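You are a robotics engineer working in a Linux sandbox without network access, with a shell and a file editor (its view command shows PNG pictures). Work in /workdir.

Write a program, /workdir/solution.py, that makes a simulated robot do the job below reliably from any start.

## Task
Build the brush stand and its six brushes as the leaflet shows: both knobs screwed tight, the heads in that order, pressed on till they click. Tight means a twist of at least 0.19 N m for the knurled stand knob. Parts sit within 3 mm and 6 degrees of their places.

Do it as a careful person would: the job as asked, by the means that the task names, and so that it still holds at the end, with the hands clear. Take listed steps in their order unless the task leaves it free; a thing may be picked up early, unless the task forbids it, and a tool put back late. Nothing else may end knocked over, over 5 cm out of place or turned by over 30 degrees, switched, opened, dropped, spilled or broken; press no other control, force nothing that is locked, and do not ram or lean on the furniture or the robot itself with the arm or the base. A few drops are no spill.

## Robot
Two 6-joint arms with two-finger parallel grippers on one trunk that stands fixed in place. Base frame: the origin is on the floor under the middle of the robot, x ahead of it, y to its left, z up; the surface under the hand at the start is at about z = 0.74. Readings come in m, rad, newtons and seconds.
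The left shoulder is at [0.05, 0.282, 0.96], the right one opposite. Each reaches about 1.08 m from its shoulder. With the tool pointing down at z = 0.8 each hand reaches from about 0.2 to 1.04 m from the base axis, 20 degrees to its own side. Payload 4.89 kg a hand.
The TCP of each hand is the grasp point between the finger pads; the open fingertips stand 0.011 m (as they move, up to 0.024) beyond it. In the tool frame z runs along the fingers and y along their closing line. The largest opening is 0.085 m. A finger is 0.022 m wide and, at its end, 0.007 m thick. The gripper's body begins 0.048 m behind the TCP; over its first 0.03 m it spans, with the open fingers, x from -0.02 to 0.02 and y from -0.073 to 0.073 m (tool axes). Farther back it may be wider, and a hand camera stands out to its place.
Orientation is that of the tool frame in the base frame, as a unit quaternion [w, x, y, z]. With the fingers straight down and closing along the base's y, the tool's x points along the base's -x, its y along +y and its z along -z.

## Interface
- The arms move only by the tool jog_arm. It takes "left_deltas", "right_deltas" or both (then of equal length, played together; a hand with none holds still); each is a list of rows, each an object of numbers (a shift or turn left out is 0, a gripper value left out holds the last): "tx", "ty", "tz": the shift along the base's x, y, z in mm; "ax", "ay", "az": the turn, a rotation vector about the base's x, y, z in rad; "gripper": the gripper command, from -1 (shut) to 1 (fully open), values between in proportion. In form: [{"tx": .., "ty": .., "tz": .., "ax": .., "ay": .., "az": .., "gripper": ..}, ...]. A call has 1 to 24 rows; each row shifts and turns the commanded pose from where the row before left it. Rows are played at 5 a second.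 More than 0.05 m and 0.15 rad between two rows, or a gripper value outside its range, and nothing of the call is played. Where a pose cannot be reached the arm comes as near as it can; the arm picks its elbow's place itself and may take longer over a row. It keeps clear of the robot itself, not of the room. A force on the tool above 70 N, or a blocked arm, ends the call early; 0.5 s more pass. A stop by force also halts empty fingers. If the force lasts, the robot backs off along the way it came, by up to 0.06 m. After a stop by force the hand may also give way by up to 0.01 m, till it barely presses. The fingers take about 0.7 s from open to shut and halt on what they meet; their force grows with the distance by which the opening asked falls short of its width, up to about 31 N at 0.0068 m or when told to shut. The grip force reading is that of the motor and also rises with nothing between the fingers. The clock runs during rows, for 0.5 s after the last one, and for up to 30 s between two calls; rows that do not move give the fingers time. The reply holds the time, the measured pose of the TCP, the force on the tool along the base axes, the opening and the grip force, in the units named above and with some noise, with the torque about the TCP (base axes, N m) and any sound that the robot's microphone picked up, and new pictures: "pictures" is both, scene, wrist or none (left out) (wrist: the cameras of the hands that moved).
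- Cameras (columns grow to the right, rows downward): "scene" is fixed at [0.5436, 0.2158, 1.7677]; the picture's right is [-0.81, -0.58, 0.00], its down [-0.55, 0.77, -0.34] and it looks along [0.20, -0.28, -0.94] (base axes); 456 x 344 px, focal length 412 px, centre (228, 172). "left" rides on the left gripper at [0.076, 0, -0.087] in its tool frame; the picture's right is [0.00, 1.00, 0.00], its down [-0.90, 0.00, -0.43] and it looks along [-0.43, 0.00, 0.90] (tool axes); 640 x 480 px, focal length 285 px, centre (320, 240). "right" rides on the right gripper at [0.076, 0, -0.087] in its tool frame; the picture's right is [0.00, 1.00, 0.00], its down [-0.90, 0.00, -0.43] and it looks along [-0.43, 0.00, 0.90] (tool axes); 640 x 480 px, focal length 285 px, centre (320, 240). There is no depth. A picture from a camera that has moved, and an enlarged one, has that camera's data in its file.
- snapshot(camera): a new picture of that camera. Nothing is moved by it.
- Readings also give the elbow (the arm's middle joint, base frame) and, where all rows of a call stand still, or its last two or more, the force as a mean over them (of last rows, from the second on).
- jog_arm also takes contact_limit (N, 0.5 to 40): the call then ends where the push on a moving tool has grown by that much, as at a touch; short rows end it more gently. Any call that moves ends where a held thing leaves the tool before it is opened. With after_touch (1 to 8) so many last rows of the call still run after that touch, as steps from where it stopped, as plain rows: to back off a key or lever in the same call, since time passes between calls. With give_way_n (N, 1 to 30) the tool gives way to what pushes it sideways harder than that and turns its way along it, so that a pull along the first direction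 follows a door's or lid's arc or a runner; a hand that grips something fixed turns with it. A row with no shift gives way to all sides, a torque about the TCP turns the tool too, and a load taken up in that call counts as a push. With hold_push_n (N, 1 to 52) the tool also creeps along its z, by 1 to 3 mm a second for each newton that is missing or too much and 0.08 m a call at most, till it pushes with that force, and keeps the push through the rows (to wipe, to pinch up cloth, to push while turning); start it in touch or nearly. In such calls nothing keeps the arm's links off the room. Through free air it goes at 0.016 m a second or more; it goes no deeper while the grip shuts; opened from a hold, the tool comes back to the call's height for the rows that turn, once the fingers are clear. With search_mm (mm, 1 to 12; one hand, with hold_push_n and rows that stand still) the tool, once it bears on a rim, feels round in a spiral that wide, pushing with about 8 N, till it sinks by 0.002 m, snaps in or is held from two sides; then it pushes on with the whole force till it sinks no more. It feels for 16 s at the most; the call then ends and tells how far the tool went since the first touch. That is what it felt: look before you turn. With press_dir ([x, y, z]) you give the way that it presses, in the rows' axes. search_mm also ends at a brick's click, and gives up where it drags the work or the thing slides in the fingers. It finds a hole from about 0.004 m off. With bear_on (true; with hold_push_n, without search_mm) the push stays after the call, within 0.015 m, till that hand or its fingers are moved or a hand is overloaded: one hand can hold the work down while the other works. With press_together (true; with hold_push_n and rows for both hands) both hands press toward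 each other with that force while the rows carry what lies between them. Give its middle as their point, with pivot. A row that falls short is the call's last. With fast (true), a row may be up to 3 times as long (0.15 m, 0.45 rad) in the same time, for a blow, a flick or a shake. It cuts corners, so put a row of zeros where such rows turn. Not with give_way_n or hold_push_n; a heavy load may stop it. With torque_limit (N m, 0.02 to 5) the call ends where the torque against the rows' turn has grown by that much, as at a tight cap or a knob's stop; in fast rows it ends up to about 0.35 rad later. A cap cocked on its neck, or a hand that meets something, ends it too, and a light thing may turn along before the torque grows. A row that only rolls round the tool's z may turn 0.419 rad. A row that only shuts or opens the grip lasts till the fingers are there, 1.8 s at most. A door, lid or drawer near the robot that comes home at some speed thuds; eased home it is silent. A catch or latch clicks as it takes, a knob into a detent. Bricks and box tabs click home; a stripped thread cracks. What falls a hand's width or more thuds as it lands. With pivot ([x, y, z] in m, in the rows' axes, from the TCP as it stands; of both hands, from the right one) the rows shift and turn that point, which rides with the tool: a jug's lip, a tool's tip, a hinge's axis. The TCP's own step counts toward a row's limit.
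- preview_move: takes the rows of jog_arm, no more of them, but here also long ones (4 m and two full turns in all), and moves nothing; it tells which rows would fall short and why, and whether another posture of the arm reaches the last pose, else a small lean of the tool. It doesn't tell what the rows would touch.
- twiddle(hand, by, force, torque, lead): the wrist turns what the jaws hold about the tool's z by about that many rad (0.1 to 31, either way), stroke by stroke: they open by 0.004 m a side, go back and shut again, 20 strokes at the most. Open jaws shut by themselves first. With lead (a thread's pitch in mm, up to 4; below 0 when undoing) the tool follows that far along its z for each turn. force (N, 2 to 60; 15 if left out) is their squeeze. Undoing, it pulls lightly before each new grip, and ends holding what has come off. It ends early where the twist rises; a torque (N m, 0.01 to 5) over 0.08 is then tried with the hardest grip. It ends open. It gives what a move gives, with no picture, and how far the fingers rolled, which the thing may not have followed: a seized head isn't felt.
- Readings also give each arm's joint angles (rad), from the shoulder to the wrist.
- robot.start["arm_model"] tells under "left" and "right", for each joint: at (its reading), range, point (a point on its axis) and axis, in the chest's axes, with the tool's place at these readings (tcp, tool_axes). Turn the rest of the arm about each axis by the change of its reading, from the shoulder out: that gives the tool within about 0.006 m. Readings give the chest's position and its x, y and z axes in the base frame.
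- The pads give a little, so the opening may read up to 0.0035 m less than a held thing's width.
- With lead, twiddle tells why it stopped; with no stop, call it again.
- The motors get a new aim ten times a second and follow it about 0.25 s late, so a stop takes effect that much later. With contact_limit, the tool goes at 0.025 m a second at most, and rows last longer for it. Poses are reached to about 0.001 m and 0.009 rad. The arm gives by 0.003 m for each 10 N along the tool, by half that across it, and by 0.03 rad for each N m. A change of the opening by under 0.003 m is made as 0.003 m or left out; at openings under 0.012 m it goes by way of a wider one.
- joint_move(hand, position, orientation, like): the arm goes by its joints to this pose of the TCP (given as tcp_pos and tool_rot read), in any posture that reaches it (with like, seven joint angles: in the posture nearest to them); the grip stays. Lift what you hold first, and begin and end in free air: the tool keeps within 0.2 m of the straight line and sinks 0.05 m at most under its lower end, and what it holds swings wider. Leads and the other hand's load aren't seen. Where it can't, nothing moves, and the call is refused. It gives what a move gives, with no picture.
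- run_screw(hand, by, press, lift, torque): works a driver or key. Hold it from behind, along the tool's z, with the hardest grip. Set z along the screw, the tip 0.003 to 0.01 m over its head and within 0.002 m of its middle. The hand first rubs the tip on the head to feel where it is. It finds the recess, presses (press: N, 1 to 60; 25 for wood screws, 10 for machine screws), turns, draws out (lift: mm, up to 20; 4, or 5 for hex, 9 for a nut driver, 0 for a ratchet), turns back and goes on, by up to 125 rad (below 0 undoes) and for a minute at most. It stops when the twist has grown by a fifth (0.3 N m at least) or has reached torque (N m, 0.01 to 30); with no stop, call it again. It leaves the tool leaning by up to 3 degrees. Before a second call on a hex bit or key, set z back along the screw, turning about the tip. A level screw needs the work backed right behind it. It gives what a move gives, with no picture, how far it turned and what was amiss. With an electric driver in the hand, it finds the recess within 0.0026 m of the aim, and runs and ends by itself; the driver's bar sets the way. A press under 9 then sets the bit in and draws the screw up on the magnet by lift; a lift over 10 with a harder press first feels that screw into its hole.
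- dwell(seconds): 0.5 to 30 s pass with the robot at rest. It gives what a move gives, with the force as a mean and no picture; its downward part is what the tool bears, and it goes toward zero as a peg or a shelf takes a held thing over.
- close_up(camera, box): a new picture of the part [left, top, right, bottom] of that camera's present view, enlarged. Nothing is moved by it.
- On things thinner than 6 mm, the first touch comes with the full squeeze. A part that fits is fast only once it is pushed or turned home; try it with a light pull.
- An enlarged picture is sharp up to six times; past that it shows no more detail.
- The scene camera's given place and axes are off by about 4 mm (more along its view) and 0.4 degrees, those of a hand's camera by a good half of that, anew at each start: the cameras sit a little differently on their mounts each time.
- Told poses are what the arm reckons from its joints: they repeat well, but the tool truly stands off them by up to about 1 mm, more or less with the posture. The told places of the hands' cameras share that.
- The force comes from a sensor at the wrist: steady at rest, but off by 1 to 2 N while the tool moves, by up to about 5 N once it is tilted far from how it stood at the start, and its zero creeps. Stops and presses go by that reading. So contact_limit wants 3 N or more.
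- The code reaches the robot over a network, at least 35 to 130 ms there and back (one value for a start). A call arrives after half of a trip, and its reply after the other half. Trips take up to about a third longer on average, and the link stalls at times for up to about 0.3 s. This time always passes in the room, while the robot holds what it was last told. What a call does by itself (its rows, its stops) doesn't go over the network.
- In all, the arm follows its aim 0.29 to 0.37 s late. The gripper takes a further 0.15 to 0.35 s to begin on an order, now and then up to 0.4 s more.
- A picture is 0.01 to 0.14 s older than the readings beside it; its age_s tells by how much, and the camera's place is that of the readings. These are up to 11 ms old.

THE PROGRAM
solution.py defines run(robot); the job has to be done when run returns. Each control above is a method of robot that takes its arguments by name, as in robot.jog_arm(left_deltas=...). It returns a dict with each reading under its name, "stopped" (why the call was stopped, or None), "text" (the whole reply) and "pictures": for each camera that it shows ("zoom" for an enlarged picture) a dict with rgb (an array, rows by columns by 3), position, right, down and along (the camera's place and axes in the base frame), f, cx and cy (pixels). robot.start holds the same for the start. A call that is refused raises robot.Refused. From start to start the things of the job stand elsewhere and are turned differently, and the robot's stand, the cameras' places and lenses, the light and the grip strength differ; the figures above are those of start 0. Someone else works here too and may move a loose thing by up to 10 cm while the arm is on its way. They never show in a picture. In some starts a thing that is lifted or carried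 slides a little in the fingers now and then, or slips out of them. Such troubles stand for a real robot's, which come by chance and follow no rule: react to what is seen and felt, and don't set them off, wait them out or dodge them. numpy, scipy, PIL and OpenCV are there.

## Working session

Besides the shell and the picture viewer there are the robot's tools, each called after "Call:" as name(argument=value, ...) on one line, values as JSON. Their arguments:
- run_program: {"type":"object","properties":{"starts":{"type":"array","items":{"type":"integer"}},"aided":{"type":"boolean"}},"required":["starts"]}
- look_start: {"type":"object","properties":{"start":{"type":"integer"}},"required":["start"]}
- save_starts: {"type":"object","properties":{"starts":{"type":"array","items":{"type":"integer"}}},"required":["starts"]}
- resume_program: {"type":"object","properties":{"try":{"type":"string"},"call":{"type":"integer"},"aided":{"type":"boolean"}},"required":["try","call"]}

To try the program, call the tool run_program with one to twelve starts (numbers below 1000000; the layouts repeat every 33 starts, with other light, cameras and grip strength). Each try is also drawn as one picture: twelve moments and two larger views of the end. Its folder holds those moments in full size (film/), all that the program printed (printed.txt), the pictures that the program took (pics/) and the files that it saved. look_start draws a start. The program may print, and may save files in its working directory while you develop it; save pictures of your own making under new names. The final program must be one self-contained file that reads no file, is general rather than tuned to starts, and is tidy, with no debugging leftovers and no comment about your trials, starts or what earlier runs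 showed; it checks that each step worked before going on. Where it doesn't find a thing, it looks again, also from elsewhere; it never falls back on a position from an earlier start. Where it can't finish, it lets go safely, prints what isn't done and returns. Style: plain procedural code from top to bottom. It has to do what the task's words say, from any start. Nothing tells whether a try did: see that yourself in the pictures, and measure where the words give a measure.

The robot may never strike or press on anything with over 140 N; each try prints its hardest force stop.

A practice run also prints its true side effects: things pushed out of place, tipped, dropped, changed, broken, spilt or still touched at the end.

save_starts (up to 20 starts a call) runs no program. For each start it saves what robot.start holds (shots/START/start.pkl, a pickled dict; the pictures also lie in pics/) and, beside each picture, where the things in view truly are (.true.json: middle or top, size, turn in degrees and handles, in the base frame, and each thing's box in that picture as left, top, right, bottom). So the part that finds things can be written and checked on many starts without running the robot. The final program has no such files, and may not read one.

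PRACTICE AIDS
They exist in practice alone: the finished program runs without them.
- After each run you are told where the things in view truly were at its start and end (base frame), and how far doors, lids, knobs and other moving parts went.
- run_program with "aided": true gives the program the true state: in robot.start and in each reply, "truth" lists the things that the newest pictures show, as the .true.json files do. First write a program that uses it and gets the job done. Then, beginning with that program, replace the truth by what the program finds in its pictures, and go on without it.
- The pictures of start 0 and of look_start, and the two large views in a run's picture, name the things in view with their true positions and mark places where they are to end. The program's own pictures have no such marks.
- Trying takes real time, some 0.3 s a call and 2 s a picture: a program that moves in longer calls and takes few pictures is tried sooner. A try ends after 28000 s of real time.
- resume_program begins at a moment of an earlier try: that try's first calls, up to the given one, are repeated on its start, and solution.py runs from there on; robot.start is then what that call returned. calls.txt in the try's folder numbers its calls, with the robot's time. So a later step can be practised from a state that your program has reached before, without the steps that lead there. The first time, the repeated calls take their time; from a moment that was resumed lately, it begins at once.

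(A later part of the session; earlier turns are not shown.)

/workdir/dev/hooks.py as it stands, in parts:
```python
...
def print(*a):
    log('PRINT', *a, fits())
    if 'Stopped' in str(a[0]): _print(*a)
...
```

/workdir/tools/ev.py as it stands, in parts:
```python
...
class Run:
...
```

```bash
cd /workdir && cat src/7_build.py dev/hooks.py
```

```text
# ---------------------------------------------------------------- Building

def nip(way, torque):
    """Gives the knob a short stroke with the full grip; tells whether the twist rose to that torque."""
    hand, start = way["hand"], tool(way["hand"])
    set_jaws(hand, 0)
    rose = play(hand, [row(hand, rotation=-0.1 * Z)] * 6, torque_limit=torque)["stopped"]
    set_jaws(hand, way["held"] + 10)
    follow(hand, [start])
    return bool(rose)


def screw_tight(way):
    """Runs the held knob down its thread and tightens it; tells whether the twist rose as it should."""
    hand, slid = way["hand"], way["grip"][2, 3] - fingertip(way["held"]) - 5
    if slid > 3:
        set_jaws(hand, way["held"] + 10)
        slide(hand, -slid * Z)
    for _ in range(6):
        reason = call("twiddle", hand=hand, by=31, torque=TIGHT, lead=THREAD_PITCH)["stopped"] or ""
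        if "nothing" in reason:
            return False
        if nip(way, TIGHT) or "rose to the torque" in reason:
            nip(way, 1.25 * TIGHT)
            return True
    return False


def bear_down(hand, depth):
    """Presses in short steps until a click is heard, the push is firm or the tool has sunk that deep."""
    lowest = tool(hand)[2, 3] - depth
    for _ in range(16):
        if not ROBOT["clicked"] and downward_push(hand) < 32 and tool(hand)[2, 3] > lowest:
            slide(hand, -2 * Z)


def click_on(way):
    """Presses the held head down until it clicks, taking a new grip if the fingers slide on it."""
    hand, start = way["hand"], tool(way["hand"])
    for attempt in range(2):
        if attempt and not ROBOT["clicked"]:
            set_jaws(hand, way["held"] + 10)
            follow(hand, [start])
            set_jaws(hand, 0)
        bear_down(hand, held_pose(way)[2, 3] - HEAD_SEAT + 3)
    return ROBOT["clicked"]


def press_home(hand, part):
    """Presses a head that sits on its spigot, but would not click, from above with the shut fingers."""
    top = moved(part["pose"], SHAPES[part["kind"]]["size"] * Z)
    make_room(hand)
    travel(hand, pose_of(top + (fingertip(0) + 12) * Z, pointing(0, 0)), 0)
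    if feel(hand, -22 * Z, 4, 2):
        bear_down(hand, 8)
    follow(hand, [shifted(tool(hand), 30 * Z)])


def square_up(hand, part):
    """Squares a head that has clicked on askew: the fingers grip its ferrule and press lightly."""
    axes, held = pointing(0, 72), SHAPES[part["kind"]]["width"]
    pose = pose_of(part["pose"][:3, 3] + 2 * Z + (8 - fingertip(held)) * axes[:, 2], axes)
    make_room(hand)
    travel(hand, shifted(pose, -40 * axes[:, 2]), held + 12)
    follow(hand, [pose])
    set_jaws(hand, 0)
    slide(hand, -6 * Z)
    ease(hand)
    set_jaws(hand, held + 10)
    follow(hand, [shifted(pose, -40 * axes[:, 2])])


def in_place(part, target, high=2, aside=2.8, lean=4.5):
    off = part["pose"][:3, 3] - target[:3, 3]
    return np.hypot(*off[:2]) < aside and -2 < off[2] < high and part["pose"][2, 2] > np.cos(np.radians(lean))


def sighted(hand, kind, target):
    """The target, moved to where the hand's camera finds the studs or the spigot that take the part."""
    under = "handle" if kind in HEADS else "post"
    holders = [part for part in PARTS if part["built"] and part["kind"] == under
               and (kind == "rail" or abs(part["pose"][1, 3] - target[1, 3]) < 10)]
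    if kind == "knob":
        holders = [{"kind": "stud", "pose": target, "built": True, "score": 1}]
    if kind in ("post", "handle") or not all([inspect(hand, holder) for holder in holders]):
        return target
    tops = np.array([moved(holder["pose"], SHAPES[holder["kind"]]["size"] * Z) for holder in holders])
    swing = np.degrees(np.arctan2(tops[-1, 0] - tops[0, 0], tops[0, 1] - tops[-1, 1])) if kind == "rail" else 0
    return pose_of((*tops.mean(axis=0)[:2], target[2, 3]), turn(Z, swing))


def put_on(part, way, target):
    """Brings a part to its place, makes it fast and lets go of it. A knob that already sits there is only made fast."""
    kind = part["kind"]
    if kind == "knob" and in_place(part, target, 9):
        grasp(part, way)
    else:
        seat = sighted(way["hand"], kind, target)
        take(part, way)
        lower_in(way, as_held(way, seat), *FITS[kind])
    try:
        part["built"] = screw_tight(way) if kind == "knob" else click_on(way) if kind in HEADS else True
    finally:
        let_go(way, target[2, 3])


def fit(kind, target):
    """One attempt at fitting a part of that kind; tells whether it is in its place."""
    spot, hand = target[:3, 3], nearer_hand(target[:3, 3])
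    there = [part for part in PARTS if part["built"] and part["kind"] == kind and np.linalg.norm(part["pose"][:3, 3] - spot) < 20]
    if not there and not loose(kind):
        search(kind, spot)
    part = min(there or loose(kind), key=lambda part: np.linalg.norm((place_of(part) - spot) * (3, 1, 0) + 300 * X)
               - 999 * in_place(part, target, 12))
    if kind in HEADS and plain(part) and in_place(part, target, 9, 5, 20):
        (square_up if ROBOT["clicked"] else press_home)(hand, part)
        part["built"] = ROBOT["clicked"]
    elif not there:
        ROBOT["clicked"] = False
        way = prepare(part, lambda hands: plan_fitting(part, target, hands))
        if not way and not get_at(part):
            raise Setback(f"the {kind} cannot be got at")
        if not way:
            return False
        hand = way["hand"]
        put_on(part, way, target)
    if not ((inspect(hand, part) or inspect(other(hand), part)) and part["built"] and in_place(part, target)):
        part.update(built=False, measured=None)
        raise Setback(f"the {kind} does not sit as it should")
    return True


def steps():
    """The leaflet's steps as (kind, place). The handles go in from the end that is farthest from their rack."""
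    jobs = [("post", y, HOLE_FLOOR) for y in POST_HOLES] + [("rail", 0, RAIL_SEAT)] + [("knob", y, RAIL_TOP) for y in POST_HOLES[::-1]]
    jobs += [("handle", y, HOLE_FLOOR) for y in HANDLE_HOLES[::-1]] + [(kind, y, HEAD_SEAT) for kind, y in zip(HEADS, HANDLE_HOLES)]
    return [(kind, pose_of((0, y, z))) for kind, y, z in jobs]


def shut_in(part):
    """Whether the growing stand would put a part out of the hands' reach."""
    return not can_be_taken(part, [{"kind": kind, "pose": pose} for kind, pose in steps()
                                   if part["kind"] in HEADS or kind in ("post", "rail")])


def clear_ahead():
    """Moves one of the parts that the stand would shut in; tells whether no more can be done."""
    for part in filter(shut_in, loose("knob", *HEADS)):
        measure(nearer_hand(place_of(part)), part)
        if shut_in(part) and get_at(part):
            return False
    return True


def get_to_know():
    """Finds the stand and the loose parts. A hand whose camera is dazzled is guided by the other's."""
    for hand in SIDE:
        if np.median(photograph(hand)["raw"]) > 250:
            EYES[hand] = other(hand)
    first = find_base()
    for hand in (first, other(first)):
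        STAND[hand] = STAND[first]
        if EYES[hand] == hand and not (calibrate(hand) or calibrate(hand)):
            raise Setback(f"the {hand} camera cannot make out the base")
        survey(hand, HEADS + ["knob"], lambda: False)
    return True


def stand_clear():
    for hand in SIDE:
        park(hand)
    return True


def run(robot):
    ROBOT.update(controls=robot, reply=robot.start)
    left_to_do = steps()
    ready = persist(2, get_to_know)
    while ready and left_to_do:
        kind, target = left_to_do[0]
        if kind in ("post", "handle") and not any(part["built"] and part["kind"] == kind for part in PARTS):
            persist(8, clear_ahead)
        ready = persist(10, fit, kind, target)
        if ready:
            left_to_do.pop(0)
    persist(5, stand_clear)
    if left_to_do:
        print("Stopped. Not done: " + ", ".join(kind for kind, _ in left_to_do))


# ======== DEV HOOKS
import pickle, time, traceback, base64
np.set_printoptions(precision=1, suppress=True, linewidth=190)
DEV = {"n": 0, "log": None, "ev": None, "depth": 0, "truth": [], "cpu": 0, "fits": []}
_print = print
def log(*a):
    if not DEV["log"]: DEV["log"] = open('log.txt', 'w', buffering=1)
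    t = ROBOT.get("reply", {}).get("time_s", 0)
    DEV["log"].write(f"{DEV['n']:4d} {t:6.0f} " + ' ' * DEV["depth"] + ' '.join(map(str, a)) + '\n')
def print(*a):
    log('PRINT', *a, fits())
    if 'Stopped' in str(a[0]): _print(*a)
def event(*a):
    if not DEV["ev"]: DEV["ev"] = open('events.pk', 'wb')
    pickle.dump(a, DEV["ev"]); DEV["ev"].flush()
_call = call
def call(control, **k):
    DEV["n"] += 1
    r = _call(control, **k)
    if r.get("truth"): DEV["truth"] = r["truth"]
    t = r.get("text", "")
    for line in t.split('\n'):
        if 'heard' in line or 'sound' in line: log('HEARD', line[:150])
    if r.get("stopped") and 'contact_limit' not in k and 'torque_limit' not in k or control == 'twiddle': log('STOP', control, str(r.get("stopped"))[:150], '|', t.split('\n')[0][:200] if control == 'twiddle' else '')
    elif r.get("stopped") and 'changed by as much' not in str(r["stopped"]) and 'torque grew' not in str(r["stopped"]): log('STOP', str(r["stopped"])[:150])
    return r
_photograph = photograph
def photograph(hand, *a):
    p = _photograph(hand, *a); p["n"] = DEV["n"]
    event("pic", DEV["n"], {k: p[k] for k in ('hand', 'f', 'opening', 'centre', 'told', 'holding')}, tool(hand))
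    return p
def desc(kind, pose):
    a = pose[:3, 2]
    if kind == 'rail': return f"{pose[:3,3]} yaw{1000*pose[0,1]*np.sign(pose[1,1]):.1f} z{1000*a[:2]}"
    return f"{pose[:3,3]} h{np.degrees(np.arctan2(a[1], a[0])):.0f} l{np.degrees(np.arccos(np.clip(a[2],-1,1))):.1f}"
_refine = refine
def refine(kind, pose, pictures, spread, *a, **k):
    out = _refine(kind, pose, pictures, spread, *a, **k)
    import sys
    who = sys._getframe(1).f_code.co_name
    if who != 'recognise':
        event("refine", who, kind, pose, out[0], out[1], [p["n"] for p in pictures], spread, a, k)
        if who != 'inspect': DEV["fits"].append(f"{out[1]:.2f}{out[0][:3, 3] - sys._getframe(1).f_locals.get('before', pose)[:3, 3]}{np.degrees(np.linalg.norm(out[0][:3, 2] - pose[:3, 2])):.1f}")
    return out
def traced(name, before=None, after=None):
    f = globals()[name]
    def g(*a, **k):
        if before:
            s = before(*a, **k)
            if s is not None: log(name, s)
        DEV["depth"] += 1; t0 = time.process_time()
        try: r = f(*a, **k)
        finally: DEV["depth"] -= 1
        if after:
            s = after(r, *a, **k)
            if s is not None: log(name, '->', s, f"cpu{time.process_time()-t0:.1f}" if time.process_time() - t0 > 3 else '')
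        return r
    globals()[name] = g
def dway(w):
    if not w: return None
    g = inverse(w["grip"]); return f"{w['hand']} cost{w['cost']:.1f} tcp{g[:3,3]} tilt{np.degrees(np.arccos(np.clip(-g[2,2],-1,1))):.0f} held{w['held']:.1f} w{w['width']:.0f}"
def dparts(): 
    for p in loose("knob", *HEADS): log('  part', p['kind'], f"{p['score']:.2f}", desc(p['kind'], p['pose']))
def snap(kind, target):
    event("state", DEV["n"], pickle.dumps((PARTS, STAND, MOUNT, WHITE, HELD, (ROBOT["clicked"], EYES))), kind, target[1, 3])
    return f"{kind} y{target[1,3]:.0f} ======"
def cal_after(r, h):
    event("cal", STAND, MOUNT, WHITE); return f"{h} {r} {STAND[h][:3,3]} {1000*STAND[h][1,0]:.1f} {MOUNT[h][:3,3]} {WHITE[h]}"
def tl(h):
    p = tool(h); return f"tool{p[:3,3]} z{100*p[:3,2]} y{100*p[:3,1]}"
traced('calibrate', None, cal_after)
traced('get_to_know', None, lambda r: dparts())
traced('fit', snap, lambda r, *a: r)
traced('inspect', None, lambda r, h, p: f"{h} {p['kind']} {r} {p['score']:.2f} {desc(p['kind'], p['pose'])}")
traced('plan_fitting', None, lambda r, p, t, hs: f"{list(hs)} {dway(r)}" if len(hs) == 1 or not r else None)
traced('plan_shifting', None, lambda r, p, hs: f"{p['kind']} {list(hs)} {dway(r)}")
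traced('plan_pushing', None, lambda r, p: f"{p['kind']} {r and (r[0], r[1][:3,3], r[2])}")
traced('search', lambda k, s: f"{k} {s}", lambda r, k, s: [desc(k, p['pose']) for p in loose(k)])
traced('grasp', None, lambda r, p, w: f"{fits()} open{opening(w['hand']):.1f} {tl(w['hand'])}")
traced('sighted', None, lambda r, h, k, t: desc(k, r) if r is not t else None)
traced('press', None, lambda r, h, f: f"{desc(HELD[h]['part']['kind'], held_pose(HELD[h]))} F{np.array(ROBOT['reply'][h+'_wrist_force'])} open{opening(h):.1f}" if h in HELD else None)
traced('click_on', None, lambda r, w: f"{r} {desc(w['part']['kind'], held_pose(w))} open{opening(w['hand']):.1f}")
traced('screw_tight', None, lambda r, w: f"{r} {tl(w['hand'])}")
traced('set_down', None, lambda r, w, p: f"{w['part']['kind']} {desc(w['part']['kind'], w['part']['pose'])} for {desc(w['part']['kind'], p)}")
traced('push', lambda p, h, pose, s: f"{p['kind']} {h} {s}")
def fits():
    s = ' '.join(DEV["fits"]); DEV["fits"].clear(); return s
_lag = look_at_grip
def look_at_grip(w):
    g = w["grip"]
    try: _lag(w)
    finally: log('grip', 'CHANGED' if w["grip"] is not g else '', fits(), desc(w['part']['kind'], held_pose(w)) if w["grip"] is not g else '')
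_follow = follow
def follow(h, poses, *a):
    try: _follow(h, poses, *a)
    finally:
        e = poses[-1][:3, 3] - tool(h)[:3, 3]
        if np.linalg.norm(e) > 6: log('SHORT', h, e, tl(h), f"reach{reach(h, poses[-1]):.0f}")
_lfs = look_from_side
def look_from_side(w):
    g = w["grip"]; n = DEV["n"]
    try: _lfs(w)
    finally:
        if DEV["n"] > n:
            a, b = tool(w['hand']) @ g, held_pose(w)
            log('side', w['part']['kind'], [f[:4] for f in DEV["fits"]], b[:3, 3] - a[:3, 3], f"swing{np.degrees(b[0, 2] - a[0, 2]):.1f}"); fits()
_slide = slide
def slide(h, s):
    _slide(h, s)
    import sys
    if sys._getframe(1).f_code.co_name == 'bear_down': DEV.setdefault("steps", []).append(f"{tool(h)[2,3]:.1f}:{downward_push(h):.0f}")
def steplog(r, *a):
    s = ' '.join(DEV.get("steps", [])); DEV["steps"] = []; return s or None
traced('bear_down', None, steplog)
traced('square_up', lambda h, p: h)
traced('press_home', lambda h, p: h)
traced('nip', None, lambda r, w, t: f'{r} {t:.2f}')
traced('recover', lambda: '')
traced('get_at', lambda p: p['kind'])
_run = run
RESUME = None
#RESUME
def run(robot):
    global get_to_know, steps
    try:
        if RESUME:
            n, blob, kind, y = pickle.loads(base64.b64decode(RESUME))
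            ROBOT.update(controls=robot); DEV["n"] = n; call("dwell", seconds=0.5); robot.start = ROBOT["reply"]
            P, S, M, W, H, c = pickle.loads(blob); PARTS[:] = P; STAND.update(S); MOUNT.update(M); WHITE.update(W); HELD.update(H); c = c if type(c) is tuple else (c, {}); ROBOT["clicked"] = bool(c[0]); EYES.update(c[1])
            event("cal", STAND, MOUNT, WHITE)
            _steps, first = steps, [True]
            def steps():
                s = _steps()
                if first[0]:
                    first[0] = False
                    return s[[i for i, (k, t) in enumerate(s) if k == kind and abs(t[1, 3] - y) < 1][0]:]
                return s
            get_to_know = lambda: True
        _run(robot)
        log('END')
    except Exception:
        log(traceback.format_exc()); raise
```

```bash
cd /workdir && ls runs | tail -20; ls runs/040_start1 | head; awk '$1>=200 && $1<=520' runs/040_start1/log.txt | cut -c1-200 | head -90
```

```text
034_start39
034_start41
034_start43
034_start46
034_start53
034_start59
034_start65
035_start37
036_start37
037_start37
038_start37
039_start37
040_start1
040_start33
040_start36
040_start41
040_start43
040_start46
040_start53
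040_start59
calls.txt
events.pk
film
film.png
log.txt
pics
printed.txt
solution.py
 201    232  inspect -> right post True 0.92 [  69.7 -307.7  -19.5] h-47 l0.4 
 201    232  plan_fitting -> ['right'] right cost0.2 tcp[-6. -0. 43.] tilt45 held16.0 w30 
 206    240  grasp -> 0.92[0.7 0.  0. ]0.1 open15.9 tool[  64.7 -307.9   24.1] z[ 70.2   0.9 -71.3] y[ -1.3 100.   -0.1] 
 208    241  grip  0.94[ 0.   0.4 -0. ]0.1 
 210    244  grip  0.92[0.  0.4 0.3]0.1 
 215    251  press -> [  -0.1 -155.1   -9.7] h-180 l0.1 F[-1.9 -3.9  6.4] open15.9 
 222    260  inspect -> right post True 0.87 [   0.  -154.5   -9.8] h-51 l0.4 
 222    260 fit -> True 
 222    260 fit rail y0 ======
 226    268  inspect -> right rail True 0.63 [105.    0.1 -10.1] yaw-1.7 z[19.4 -1.2] 
 226    268  plan_fitting -> ['right'] right cost1.6 tcp[ -0.  -10.7  16.7] tilt40 held36.0 w50 
 230    276   inspect -> right post True 0.94 [ -0.8 155.   -9.4] h9 l0.4 
 234    283   inspect -> right post True 0.85 [   0.1 -154.2   -9.4] h-46 l0.5 
 234    283  sighted -> [ 0.1  0.2 45. ] yaw-2.8 z[0. 0.] 
 239    294  grasp -> 0.67[-0.1  0.9  0.1]0.0 open36.0 tool[105.3 -10.5   5.7] z[ -1.8  64.5 -76.4] y[-100.    -0.5    2. ] 
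 241    295  grip  0.48[-0.   0.2  0.5]0.3 
 243    299  grip CHANGED 0.50[-0.1  0.2 -1.8]0.3 [ 0.1 -0.6 81.3] yaw0.0 z[-3.7  4.3]
 248    308  press -> [ 0.   0.4 45.4] yaw-1.6 z[4.8 1.2] F[-1.9 -1.3  6.3] open36.0 
 255    317  inspect -> right rail True 0.62 [-0.1  0.3 45.3] yaw-3.5 z[2.3 0.6] 
 255    317 fit -> True 
 255    317 fit knob y-155 ======
 255    317  plan_fitting -> ['left', 'right'] None 
 260    331  inspect -> right knob True 1.00 [-219.9 -178.7  -24.6] h-0 l94.0 
 260    331  plan_fitting -> ['right'] None 
 260    331  plan_fitting -> ['left'] None 
 260    331  get_at knob
 260    331   plan_shifting -> knob ['left', 'right'] left cost3.4 tcp[-13.1   0.   -9.1] tilt135 held25.5 w40 
 264    338   inspect -> left knob True 1.00 [-201.8 -178.5  -25.6] h180 l86.6 
 264    338   plan_shifting -> knob ['left'] left cost3.1 tcp[-13.1   0.   27.1] tilt45 held25.5 w40 
 269    352   grasp ->  open26.1 tool[-227.1 -178.3   -9.8] z[ 66.4   0.1 -74.8] y[ -0.3 100.   -0.1] 
 270    353   grip   
 274    364   set_down -> knob [-164.9 -156.3  -20. ] h0 l0.0 for [-165.  -155.7  -19. ] h0 l0.0 
 274    364 fit -> False cpu3.1
 274    364 fit knob y-155 ======
 279    376  inspect -> right knob True 0.98 [-161.7 -155.9  -21.4] h151 l8.2 
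 279    376  plan_fitting -> ['right'] right cost0.3 tcp[ 0. -0. 29.] tilt0 held25.5 w40 
 283    382   inspect -> right stud True 0.92 [   0.5 -154.8   52.4] h-24 l0.1 
 283    382  sighted -> [   0.6 -154.9   53. ] h0 l0.0 
 288    391  grasp -> 1.00[-0.8  0.2  0. ]0.0 open26.1 tool[-165.5 -153.8    7.6] z[ 11.8  -6.9 -99.1] y[48.  87.7 -0.4] 
 290    393  grip  0.75[ 0.2  0.4 -0.4]0.0 
 292    395  grip  0.85[-0.   0.6 -0.3]0.0 
 297    403  press -> [   1.2 -155.2   61.9] h180 l0.1 F[-1.  -0.6  6.4] open26.1 
 299    404  grip  0.80[-0.   0.5  0. ]0.0 
 305    412  press -> [   0.8 -154.8   61.9] h160 l0.7 F[ 0.2 -1.2  5.4] open26.1 
 307    413  grip  0.73[-0.   0.5 -0. ]0.0 
 310    418  press -> [   2.8 -154.7   59.8] h180 l0.2 F[-0.6  0.8  5.8] open25.5 
 311    485   STOP twiddle None | time_s: 484.9
 315    491   nip -> False 0.27 
 316    554   STOP twiddle None | time_s: 554.3
 320    561   nip -> False 0.27 
 321    597   STOP twiddle the twist at the wrist rose to the torque asked for | time_s: 597.3
 325    602   nip -> True 0.27 
 329    608   nip -> True 0.34 
 329    608  screw_tight -> True tool[  -0.  -154.9   84.4] z[  -0.3   -0.5 -100. ] y[94.2 33.5 -0.5] 
 335    616  inspect -> right knob True 0.84 [  -0.2 -155.    52.7] h0 l0.0 
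 335    616 fit -> True 
 335    616 fit knob y155 ======
 335    616  plan_fitting -> ['left', 'right'] None 
 339    624  inspect -> right knob True 1.00 [   8.8 -342.8  -20. ] h0 l0.0 
 339    624  plan_fitting -> ['right'] None 
 339    624  plan_fitting -> ['left'] None 
 339    624  get_at knob
 339    624   plan_shifting -> knob ['left', 'right'] right cost0.1 tcp[-12.4   0.   26.4] tilt45 held25.5 w40 
 339    624   plan_shifting -> knob ['right'] right cost0.1 tcp[-12.4   0.   26.4] tilt45 held25.5 w40 
 344    634   grasp -> 1.00[-0.  -0.2  0. ]0.0 open25.5 tool[  -3.5 -343.7    5.4] z[ 70.7  -0.6 -70.7] y[  0.3 100.   -0.5] 
 346    636   grip  0.44[-0.   0.3  0.3]0.0 
 350    645   set_down -> knob [-164.6 -186.   -20. ] h0 l0.0 for [-165.  -185.7  -19. ] h0 l0.0 
 350    645 fit -> False 
 350    645 fit knob y155 ======
 354    651  inspect -> left knob True 0.98 [-163.5 -185.8  -20. ] h0 l0.0 
 354    651  plan_fitting -> ['left'] left cost6.2 tcp[-0.  0. 29.] tilt0 held25.5 w40 
 358    658   inspect -> left stud True 0.98 [  0.1 154.7  53.1] h66 l0.3 
 358    658  sighted -> [  0.1 154.8  53. ] h0 l0.0 
 363    674  grasp ->  open26.1 tool[-162.9 -185.4    9.8] z[  -0.    -0.8 -100. ] y[  0.1 100.   -0.8] 
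 364    675  grip   
 365    678  grip   
 369    685  press -> [  0.5 154.5  63. ] h135 l0.2 F[0.8 0.6 7.4] open26.1 
 370    686  grip   
 374    692  press -> [  0.7 154.5  62.9] h0 l0.1 F[-0.2  0.4  6.9] open26.1 
 375    693  grip   
 379    698  press -> [  1.5 154.6  65.5] h90 l0.1 F[1.4 0.2 6.6] open26.1 
 380    699  grip   
 384    705  press -> [  1.4 155.6  65.6] h-117 l0.3 F[0.4 1.1 6.3] open26.1 
 385    706  grip   
 388    710  press -> [ -0.8 155.9  65.5] h154 l0.5 F[1.6 1.2 5.2] open26.1 
 389    711  grip   
 392    716  press -> [ -1.  155.   65.4] h90 l0.1 F[1.  0.3 4.5] open26.1 
 393    717  grip   
 396    722  press -> [ -0.4 153.7  63. ] h90 l0.1 F[1.  0.3 5.8] open26.1 
 397    723  grip   
```

```bash
cd /workdir && awk '$1>=640 && $1<=900' runs/040_start46/log.txt | cut -c1-200 | head -40; cat tools/ev.py
```

```text
 643   1506    HEARD heard: snap
 643   1506   bear_down -> 97.2:11 96.3:14 94.4:13 92.2:12 90.9:12 86.8:9 
 643   1506  click_on -> True [-0.6 66.4 78.9] h-157 l1.0 open15.1 
 650   1516  inspect -> right blusher head True 0.89 [-0.8 65.8 85.3] h-60 l0.6 
 650   1516 fit -> True cpu3.9
 650   1516 fit buffing head y22 ======
 654   1523  inspect -> right buffing head True 0.82 [-109.5 -135.9  -11.8] h161 l82.1 
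 654   1523  plan_fitting -> ['right'] right cost1.3 tcp[-18.    0.    7.9] tilt72 held15.8 w30 
 658   1532   inspect -> right handle True 0.90 [  0.   22.4 -10.6] h118 l0.2 
 658   1532  sighted -> [-0.1 22.7 85. ] h0 l0.0 
 664   1546  grasp -> 0.80[ 0.2 -0.  -0. ]0.2 open16.5 tool[-114.7 -134.3    7.7] z[ 16.   -5.7 -98.5] y[-32.8 -94.5   0.2] 
 666   1548  grip  0.74[0.1 0.3 0.7]0.0 
 667   1550  STOP jog_arm stopped in row 4 (right hand): the held thing left the tool; the commanded pose is now the measured one | 
 667   1550  SHORT right [ 95.9 157.1 -41.8] tool[-114.6 -134.4  164.9] z[ 16.1  -5.5 -98.5] y[-32.8 -94.5  -0. ] reach186
 667   1550 PRINT Setback: the right hand was stopped: stopped in row 4 (right hand): the held thing left the tool; the commanded pose is now the measured one 
 667   1550 recover 
 667   1550 fit buffing head y22 ======
 672   1560  inspect -> right buffing head False 0.08 [-109.4 -136.2  145.4] h161 l82.1 
 672   1560  search buffing head [-122.5 -131.7  147.3]
 853   1719 PRINT Setback: no buffing head was found 
 853   1719 recover 
 853   1719 fit buffing head y22 ======
 853   1719  search buffing head [ 0. 22. 85.]
import sys,glob,pickle,os
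exec(open('/workdir/tools/off.py').read())
def events(run):
    f=open(f'/workdir/runs/{run}/events.pk','rb'); out=[]
    while True:
        try: out.append(pickle.load(f))
        except Exception: return out
class Run:
    def __init__(s,run):
        if not os.path.exists(f'/workdir/runs/{run}'): run=os.path.basename(sorted(glob.glob(f'/workdir/runs/{run}*'))[-1])
        s.run=run; s.E=events(run); s.meta={e[1]:e for e in s.E if e[0]=='pic'}; s.ref=[e for e in s.E if e[0]=='refine']; s.use()
        fs=sorted((f for f in glob.glob(f'/workdir/runs/{run}/pics/*.png') if not os.path.basename(f).startswith('000')),key=lambda f:int(os.path.basename(f).split('_')[0])); s.files=dict(zip(sorted(s.meta)[::-1],fs[::-1])); assert len(fs)>=len(s.meta),(len(fs),len(s.meta))
    def use(s):
        c=[e for e in s.E if e[0]=='cal'][-1]; STAND.update(c[1]); MOUNT.update(c[2]); WHITE.update(c[3])
    def pic(s,n):
        f=[s.files[n]]
        p={'holding':any(e[1]=='look_at_grip' and n in e[6] for e in s.ref)}|s.meta[n][2]; p['raw']=cv2.imread(f[0])[:,:,::-1].astype(np.float32); p['n']=n; p['tool']=s.meta[n][3]; return develop(p)
    def state(s,n):
        e=[e for e in s.E if e[0]=='state' and e[1]<=n][-1]; P,S,M,W,H,c=pickle.loads(e[2]); PARTS[:]=P; return e[1:2]+e[3:]
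    def show(s,n,which=-1,before=False):
        p=s.pic(n); R=[e for e in s.ref if n in e[6]]
        items=[(R[which][2],R[which][3 if before else 4])] if R else []
        im=draw(p,items); cv2.putText(im,f"{n} {R[which][1][:7]} {R[which][5]:.2f}" if R else str(n),(5,25),0,0.8,(0,0,255),2); return im
def dway(w):
    if not w: return None
    g = inverse(w["grip"]); return f"{w['hand']} cost{w['cost']:.1f} tcp{g[:3,3]} tilt{np.degrees(np.arccos(np.clip(-g[2,2],-1,1))):.0f} held{w['held']:.1f} w{w['width']:.0f} {w['place'][:3,3] if 'place' in w else ''}"
def why(hand,part,fitting,top=12,depth=3.5):
    boxes=obstacles(others(part)); rows=[]
    for cost,crossing,held in crossings(part['kind'],fitting):
        pose=part['pose']@crossing; pose=shifted(pose,(depth-fingertip(held))*pose[:3,2])
        if pose[2,2]<-0.4 and abs(pose[2,1])<0.6:
            P=body_points(hand,pose,held+6); H=np.where(distances(P,boxes)<=1.5,P[:,2:]-boxes[:,5],999); i,j=np.unravel_index(H.argmin(),H.shape)
            rows.append((min(reachable(hand,pose,45)/5,H.min()),f"reach{reachable(hand,pose,45):.0f} room{H.min():.1f} z{pose[:3,2]} y{pose[:3,1]} at{crossing[:3,3]} held{held:.0f} pt{moved(inverse(pose),P[i])} box{boxes[j]}"))
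    for r in sorted(rows,key=lambda r:-r[0])[:top]: print(r[1])
if __name__=='__main__':
    r=Run(sys.argv[1]); ims=[]
    for a in sys.argv[4:]:
        n,*m=a.split(':'); m=m[0] if m else ''
        ims.append(cv2.cvtColor(r.pic(int(n))['raw'].astype(np.uint8),cv2.COLOR_RGB2BGR) if m=='r' else r.show(int(n),int(m.strip('b') or -1),m.endswith('b')))
    mont(ims,int(sys.argv[2]),float(sys.argv[3]))
```

```bash
cd /workdir && awk '$1>=396 && $1<=1200' runs/040_start1/log.txt | grep -v ' grip ' | cut -c1-170 | awk '/press/ {n++; if (n%1==0 && NR<22) print; next} {print}' | head -80
```

```text
 396    722  press -> [ -0.4 153.7  63. ] h90 l0.1 F[1.  0.3 5.8] open26.1 
 401    729  press -> [  1.5 154.   63.1] h-180 l0.2 F[0.5 1.  6.3] open26.1 
 409    738  press -> [  0.7 153.8  75.2] h63 l0.5 F[0.6 1.5 5.9] open25.5 
 414    745  press -> [  3.2 154.7  75.5] h-90 l0.1 F[0.9 1.  6.1] open25.5 
 419    752  press -> [  2.9 156.9  75.1] h112 l0.6 F[0.2 1.7 5.9] open25.5 
 424    758  press -> [  1.4 157.5  75. ] h166 l0.5 F[0.3 1.5 6.3] open25.5 
 429    765  press -> [ -0.4 158.2  75.4] h-0 l0.0 F[1.5 1.2 6.6] open25.5 
 433    770  press -> [ -1.6 156.4  75.2] h-45 l0.2 F[0.2 1.2 4.8] open25.5 
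 437    776  press -> [ -2.2 154.9  75. ] h162 l0.4 F[0.4 1.  6.2] open25.5 
 441    782  press -> [ -1.2 152.9  75.1] h-45 l0.2 F[0.9 0.7 5.7] open25.5 
 445    787  press -> [ -0.3 151.8  75.1] h180 l0.3 F[0.3 1.5 5.2] open25.5 
 450    794  press -> [  1.4 151.4  74.9] h-45 l0.2 F[0.6 0.8 4.9] open25.5 
 454    799  press -> [  2.8 153.   75. ] h-45 l0.2 F[0.5 0.8 5.4] open25.5 
 455    800 PRINT Setback: the knob did not go in 
 455    800 recover 
 460    810  set_down -> knob [-164.4 -185.6  -17.4] h0 l0.0 for [-165.  -185.7  -19. ] h0 l0.0 
 460    810 fit knob y155 ======
 465    821  inspect -> left knob True 0.99 [-164.4 -185.2  -20. ] h0 l0.0 
 465    821  plan_fitting -> ['left'] left cost6.2 tcp[-0.  0. 29.] tilt0 held25.5 w40 
 469    830   inspect -> left stud True 0.98 [ -0.2 153.2  61.8] h113 l1.0 
 469    830  sighted -> [ -0.2 153.4  53. ] h0 l0.0 
 474    845  grasp ->  open25.5 tool[-164.  -185.5    8.5] z[   0.4    0.2 -100. ] y[ -0.1 100.    0.2] 
 568    973 PRINT Setback: the knob did not go in 
 568    973 recover 
 573    984  set_down -> knob [-165.2 -185.6  -20. ] h0 l0.0 for [-165.  -185.7  -19. ] h0 l0.0 
 573    984 fit knob y155 ======
 578    994  inspect -> left knob True 0.99 [-164.8 -185.3  -20. ] h0 l0.0 
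 578    994  plan_fitting -> ['left'] left cost6.2 tcp[-0.  0. 29.] tilt0 held25.5 w40 
 582   1003   inspect -> left stud True 0.94 [  0.  153.2  63.1] h71 l0.6 
 582   1003  sighted -> [  0.  153.3  53. ] h0 l0.0 
 587   1019  grasp ->  open25.5 tool[-164.3 -185.5    9.3] z[   0.2    0.2 -100. ] y[  0.5 100.    0.2] 
 680   1145 PRINT Setback: the knob did not go in 
 680   1145 recover 
 685   1155  set_down -> knob [-164.7 -185.2  -20. ] h0 l0.0 for [-165.  -185.7  -19. ] h0 l0.0 
 685   1155 fit knob y155 ======
 690   1166  inspect -> left knob True 0.99 [-165.2 -185.   -20. ] h0 l0.0 
 690   1166  plan_fitting -> ['left'] left cost6.2 tcp[-0.  0. 29.] tilt0 held25.5 w40 
 694   1175   inspect -> left stud True 0.98 [  0.2 154.2  62.5] h111 l0.9 
 694   1175  sighted -> [  0.1 154.4  53. ] h0 l0.0 
 699   1190  grasp ->  open25.5 tool[-164.5 -185.     9.8] z[   0.     0.2 -100. ] y[  0.1 100.    0.2] 
 795   1318 PRINT Setback: the knob did not go in 
 795   1318 recover 
 800   1328  set_down -> knob [-165.6 -185.9  -20. ] h0 l0.0 for [-165.  -185.7  -19. ] h0 l0.0 
 800   1328 fit knob y155 ======
 805   1339  inspect -> left knob True 0.99 [-165.9 -185.4  -20. ] h0 l0.0 
 805   1339  plan_fitting -> ['left'] left cost6.2 tcp[-0.  0. 29.] tilt0 held25.5 w40 
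 809   1347   inspect -> left stud True 0.95 [  1.  156.1  62.8] h98 l0.5 
 809   1347  sighted -> [  1.  156.2  53. ] h0 l0.0 
 814   1362  grasp ->  open25.5 tool[-165.7 -185.6   10. ] z[   0.4    0.6 -100. ] y[  0.3 100.    0.6] 
 908   1488 PRINT Setback: the knob did not go in 
 908   1488 recover 
 913   1498  set_down -> knob [-165.1 -186.5  -20. ] h0 l0.0 for [-165.  -185.7  -19. ] h0 l0.0 
 913   1498 fit knob y155 ======
 918   1509  inspect -> left knob True 0.99 [-164.8 -186.   -20. ] h0 l0.0 
 918   1509  plan_fitting -> ['left'] left cost6.2 tcp[-0.  0. 29.] tilt0 held25.5 w40 
 922   1518   inspect -> left stud True 0.99 [  1.2 157.2  62.4] h103 l0.9 
 922   1518  sighted -> [  1.2 157.4  53. ] h0 l0.0 
 927   1534  grasp ->  open25.5 tool[-164.4 -185.8    9.3] z[   0.4   -0.  -100. ] y[  0.1 100.    0. ] 
1027   1665 PRINT Setback: the knob did not go in 
1027   1665 recover 
1032   1676  set_down -> knob [-164.5 -184.3  -17. ] h0 l0.0 for [-165.  -185.7  -19. ] h0 l0.0 
1032   1676 fit knob y155 ======
1037   1687  inspect -> left knob True 0.98 [-153.5 -184.4  -21.7] h156 l10.1 
1037   1687  plan_fitting -> ['left'] left cost6.2 tcp[-0. -0. 29.] tilt0 held25.5 w40 
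1041   1695   inspect -> left stud False 0.10 [  0. 155.  53.] h0 l0.0 
1046   1710  grasp ->  open25.5 tool[-158.2 -182.5    6.5] z[ 16.2  -7.1 -98.4] y[41.1 91.2  0.1] 
1054   1744  screw_tight -> False tool[  0.3 155.6  65.2] z[   0.4    0.3 -100. ] y[-34.7  93.8   0.1] 
1061   1759  inspect -> left knob False 0.00 [  0.4 155.6  53. ] h0 l0.0 
1065   1764  inspect -> right knob False 0.00 [  0.4 155.6  53. ] h0 l0.0 
1065   1764 PRINT Setback: the knob does not sit as it should 
1065   1764 recover 
1065   1764 fit knob y155 ======
1069   1769  inspect -> left knob False 0.00 [  0.4 155.6  53. ] h0 l0.0 
1069   1769  search knob [  0.4 155.6  62. ]
1131   1822  search -> ['[ 12.8 131.   -0.5] h91 l3.5'] cpu22.2
1131   1822 PRINT Setback: the knob was not where it had been 
1131   1822 recover 
1131   1822 fit knob y155 ======
1131   1822  plan_fitting -> ['left', 'right'] None 
1135   1831  inspect -> left knob False 0.48 [ 12.8 131.   -0.5] h91 l3.5 
```

```bash
cd /workdir && python3 - <<'P'
exec(open('/workdir/tools/ev.py').read().split("if __name__")[0])
r=Run('040_start46'); print([n for n in sorted(r.meta) if 660<n<720])
P
python3 tools/ev.py 040_start46 3 0.8 669:r 671:r 674:r 675:r 676:r 677:r 2>&1 | tail -3
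```

```text
[661, 666, 670, 672, 674, 675, 676, 677, 678, 679, 680, 681, 682, 683, 684, 685, 686, 687, 688, 690, 691, 692, 693, 694, 695, 696, 698, 699, 700, 701, 702, 703, 704, 707, 708, 709, 710, 711, 713, 714, 715, 716, 717, 718, 719]
    f=[s.files[n]]
       ~~~~~~~^^^
KeyError: 669
```

```bash
cd /workdir && python3 tools/ev.py 040_start46 3 0.7 670:r 672:r 674:r 675:r 676:r 677:r 678:r 679:r 680:r 2>&1 | tail -3
```

```text
(no output)
```

View /workdir/v/m.png

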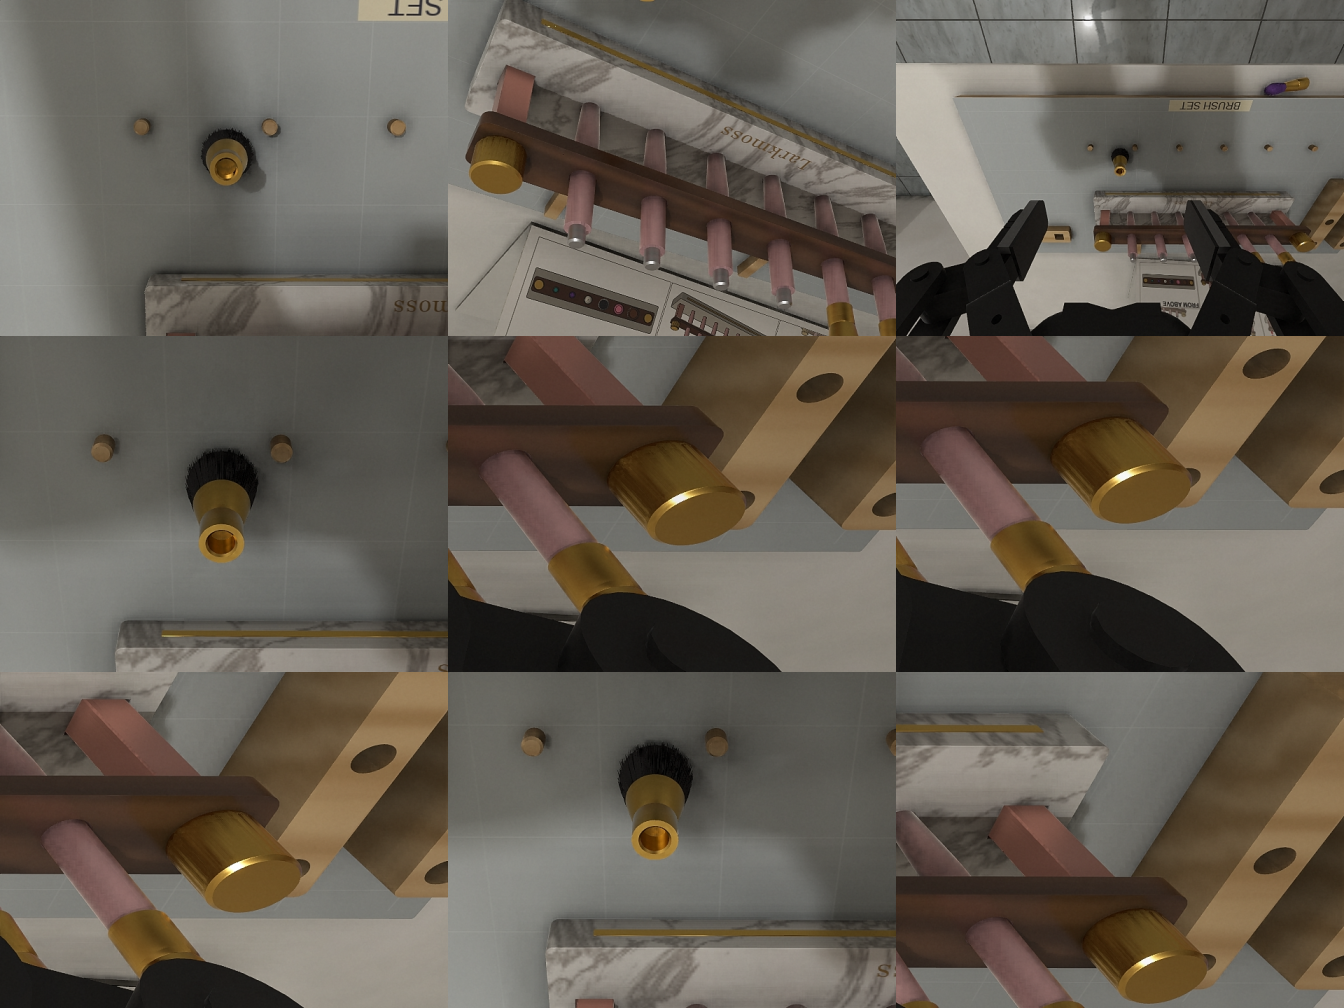

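```bash
cd /workdir && for d in runs/03[0-9]_* runs/040_*; do [ -f $d/log.txt ] && awk -v d=$(basename $d) '/ fit .*======/ {k=$4" "$5} /left the tool/ && /STOP/ {f=1} f==1 && /SHORT/ {s=$0; sub(/.*tool\[/,"",s); sub(/\].*/,"",s); pos=s} f==1 && (/search ->/ || /inspect.*True/ || /was found/) {t=$0; sub(/.*->/,"",t); print d, $1, k, "at", pos, "=>", substr(t,1,110); f=0; pos=""}' $d/log.txt; done; echo; grep -h -c "does not hold" runs/03[04]_*/log.txt runs/040_*/log.txt | tr '\n' ' '; echo; grep -h "PRINT" runs/03[04]_*/log.txt runs/040_*/log.txt | sed 's/.*Setback: //; s/ [0-9]\.[0-9][0-9]\[.*//; s/(powder|blusher)//; s/row [0-9]*//' | cut -c1-90 | sort | uniq -c | sort -rn | head -40
```

```text
030_start21 632 concealer head at  =>  ['[-186.  -121.3  -12.2] h-49 l85.4'] cpu4.3
034_start41 188 rail y0 at  =>  ['[106.6   1.6 -15.3] yaw33.7 z[54.4 20.1]'] cpu7.8
034_start41 562 buffing head at  =>  ['[-162.4 -175.8  -12.9] h-33 l82.7'] 
034_start46 266 knob y155 at  -68.4 -296.2   31.2 =>  ['[ -25.8 -308.3  -19.9] h-23 l0.5'] 
034_start46 522 powder head at -147.3  -27.3  112.8 =>  ['[-186.7  101.6  -13.7] h-73 l79.2'] 
034_start46 587 powder head at -65.6 119.6 107.4 =>  ['[-95.3 201.4 -13.7] h-177 l79.2'] 
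034_start53 672 post y155 at  =>  right post True 0.82 [  43.1 -235.     2.7] h-23 l90.6 
034_start59 321 knob y155 at -53.8  35.   93.8 =>  ['[-90.3 -38.5 -19.9] h-63 l1.3'] cpu7.7
034_start59 828 concealer head at  =>  ['[ -91.5 -199.2  -11.3] h-125 l88.7'] 
040_start36 414 handle y22 at  =>  ['[ 70. 250. -20.] h0 l0.0', '[ 70. 310. -20.] h0 l0.0', '[  8.1 312.7 -19.4] h-18 l7.2'] cpu5.1
040_start36 763 concealer head at  =>  ['[-149.4   95.9  -12. ] h-55 l86.4'] cpu3.8
040_start41 349 knob y155 at -20.9 119.6 101.5 =>  ['[-66.5  50.2 -19.9] h-127 l0.7'] 
040_start46 494 handle y110 at  =>  ['[ 73.9 310.  -20. ] h-58 l2.8', '[240.5 -97.7 -30. ] h84 l91.1'] cpu3.1
040_start46 853 buffing head at -114.6 -134.4  164.9 =>  853   1719 PRINT Setback: no buffing head was found 
040_start59 564 blusher head at  =>  ['[100.8 422.4 -31.1] h-56 l81.5'] cpu8.1
040_start59 609 blusher head at 104.6 418.2 190.8 =>  ['[231.  411.  -31.1] h-180 l81.6'] cpu10.9

0 0 0 0 0 0 0 0 0 0 1 0 1 0 0 0 0 0 0 0 0 0 0 1 0 0 0 0 
     16 the knob was not where it had been 
     14 the post did not go in 
     11 the right hand did not get where it was sent (it fell short) 
     10 the blending head cannot be got at 
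      9 no buffing head was found 
      7 the right hand did not get where it was sent (stopped in  (right hand): the held thing lef
      6 the post seems to have moved
      6 the knob did not go in 
      6 the buffing head cannot be got at 
      5 the left hand was stopped: stopped in  (left hand): the held thing left the tool; the comm
      5 the knob seems to have moved
      4 the concealer head was not where it had been 
      3 the post was not where it had been 
      3 the knob does not sit as it should 
      3 the blusher head was not where it had been 
      2 the right hand was stopped: stopped in  (right hand): the held thing left the tool; the co
      2 the powder head was not where it had been 
      2 the post cannot be got at 
      2 the left hand did not get where it was sent (stopped in  (left hand): the held thing left 
      2 the handle was not where it had been
      2 the buffing head was not where it had been 
      2 the buffing head does not sit as it should 
      1 the right hand does not hold the buffing head 
      1 the rail was not where it had been 
      1 the powder head does not sit as it should 
      1 the post does not seem to sit well in the fingers 
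      1 the left hand does not hold the knob
      1 the left hand does not hold the highlighter head
      1 the knob does not seem to sit well in the fingers 
      1 the highlighter head does not seem to sit well in the fingers 
      1 the blending head cannot be brought to its place as it is held 
      1 2425   3109 PRINT Stopped. Not done: buffing head, highlighter head, blending head, concea
      1 1193   1893 PRINT Stopped. Not done: knob, handle, handle, handle, handle, handle, handle,
      1  793   1015 PRINT Stopped. Not done: post, post, rail, knob, knob, handle, handle, handle,
      1  731   1700 PRINT Stopped. Not done: blending head, concealer head 
      1  701    806 PRINT Stopped. Not done: post, post, rail, knob, knob, handle, handle, handle,
      1  690   1433 PRINT Stopped. Not done: buffing head, highlighter head, blending head, concea
      1  461    572 PRINT Stopped. Not done: post, post, rail, knob, knob, handle, handle, handle,
      1  346    834 PRINT Stopped. Not done: handle, handle, handle, handle, handle, powder head, 
      1  331    579 PRINT Stopped. Not done: knob, handle, handle, handle, handle, handle, handle,
```

```bash
cd /workdir && awk '$1>=745 && $1<=850' runs/040_start36/log.txt | cut -c1-190 | head -50; echo; awk '$1>=170 && $1<=330' runs/040_start41/log.txt | grep -A28 "fit post y-155" | cut -c1-170 | head -40
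```

```text
 745   1613   grip  0.96[-0.1  0.9  0.6]0.0 
 746   1618    STOP jog_arm stopped in row 23 (right hand): the held thing left the tool; the commanded pose is now the measured one | 
 746   1618 PRINT Setback: the right hand was stopped: stopped in row 23 (right hand): the held thing left the tool; the commanded pose is now the measured one 
 746   1618 recover 
 748   1625 fit concealer head y-110 ======
 752   1631  inspect -> right concealer head False 0.00 [-179.   -75.4  105.8] h0 l85.2 
 752   1631  search concealer head [-165.1  -75.4  107. ]
 763   1633  search -> ['[-149.4   95.9  -12. ] h-55 l86.4'] cpu3.8
 763   1633 PRINT Setback: the concealer head was not where it had been 
 763   1633 recover 
 763   1633 fit concealer head y-110 ======
 763   1633  plan_fitting -> ['left', 'right'] None 
 768   1648  inspect -> left concealer head True 0.94 [-150.2   95.5  -10.9] h-49 l95.0 
 768   1648  plan_fitting -> ['left'] None 
 768   1648  plan_fitting -> ['right'] None 
 768   1648  get_at concealer head
 768   1648   plan_shifting -> concealer head ['left', 'right'] right cost1.5 tcp[-19.7  -0.   -2.2] tilt110 held15.8 w25 cpu7.3
 773   1669   inspect -> right concealer head True 0.95 [-149.7   95.8  -11. ] h-49 l94.8 
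 773   1669   plan_shifting -> concealer head ['right'] right cost1.5 tcp[-19.7   0.   -2.2] tilt110 held15.8 w25 cpu3.6
 778   1682   grasp -> 0.90[-0.2 -0.2  0. ]0.6 open15.6 tool[-150.8   96.5    9.2] z[ 17.2 -20.1 -96.4] y[75.5 65.6 -0.2] 
 780   1683   grip  0.67[-0.2 -0.2  0.3]0.0 
 784   1692   set_down -> concealer head [-178.1  135.5  -11.9] h0 l85.3 for [-178.9  135.3  -11.3] h0 l85.0 
 784   1692 fit -> False cpu16.5
 784   1692 fit concealer head y-110 ======
 789   1703  inspect -> left concealer head True 0.89 [-177.4  134.2  -12.1] h-0 l94.1 
 789   1703  plan_fitting -> ['left'] None 
 789   1703  plan_fitting -> ['right'] None 
 789   1703  get_at concealer head
 789   1703   plan_shifting -> concealer head ['left', 'right'] left cost0.1 tcp[-20.6  -0.    8.6] tilt80 held15.8 w30 cpu3.9
 789   1703   plan_shifting -> concealer head ['left'] left cost0.1 tcp[-20.6  -0.    8.6] tilt80 held15.8 w30 
 794   1721   grasp -> 0.86[-0.3 -0.2  0. ]0.0 open15.6 tool[-167.8  134.     8.2] z[-24.4   0.6 -97. ] y[  0.3 100.    0.5] 
 796   1722   grip  0.71[-0.  -0.4  0.2]0.0 
 800   1731   set_down -> concealer head [-174.6  100.   -12.5] h-45 l84.8 for [-174.9  100.2  -11.3] h-45 l85.0 
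 800   1731 fit -> False cpu9.5
 800   1731 fit concealer head y-110 ======
 804   1736  inspect -> left concealer head True 0.94 [-173.8  100.   -11.6] h-45 l95.3 
 804   1736  plan_fitting -> ['left'] None 
 804   1736  plan_fitting -> ['right'] None 
 804   1736  get_at concealer head
 804   1736   plan_shifting -> concealer head ['left', 'right'] left cost0.2 tcp[-20.6   0.    8.6] tilt80 held15.8 w30 
 804   1736   plan_shifting -> concealer head ['left'] left cost0.2 tcp[-20.6   0.    8.6] tilt80 held15.8 w30 
 809   1751   grasp -> 0.87[-0.1  0.2 -0. ]0.5 open15.6 tool[-166.2   91.7    7.1] z[-18.8  18.8 -96.4] y[71.1 70.4 -0.2] 
 811   1752   grip  0.74[-0.3 -0.3  0.4]0.0 
 815   1761   set_down -> concealer head [-179.4  134.7  -12.3] h0 l85.0 for [-178.9  135.3  -11.3] h0 l85.0 
 815   1761 fit -> False cpu6.5
 815   1761 fit concealer head y-110 ======
 819   1767  inspect -> left concealer head True 0.92 [-178.8  134.5  -11.8] h1 l94.1 
 819   1767  plan_fitting -> ['left'] None 
 819   1767  plan_fitting -> ['right'] None 
 819   1767  get_at concealer head
```

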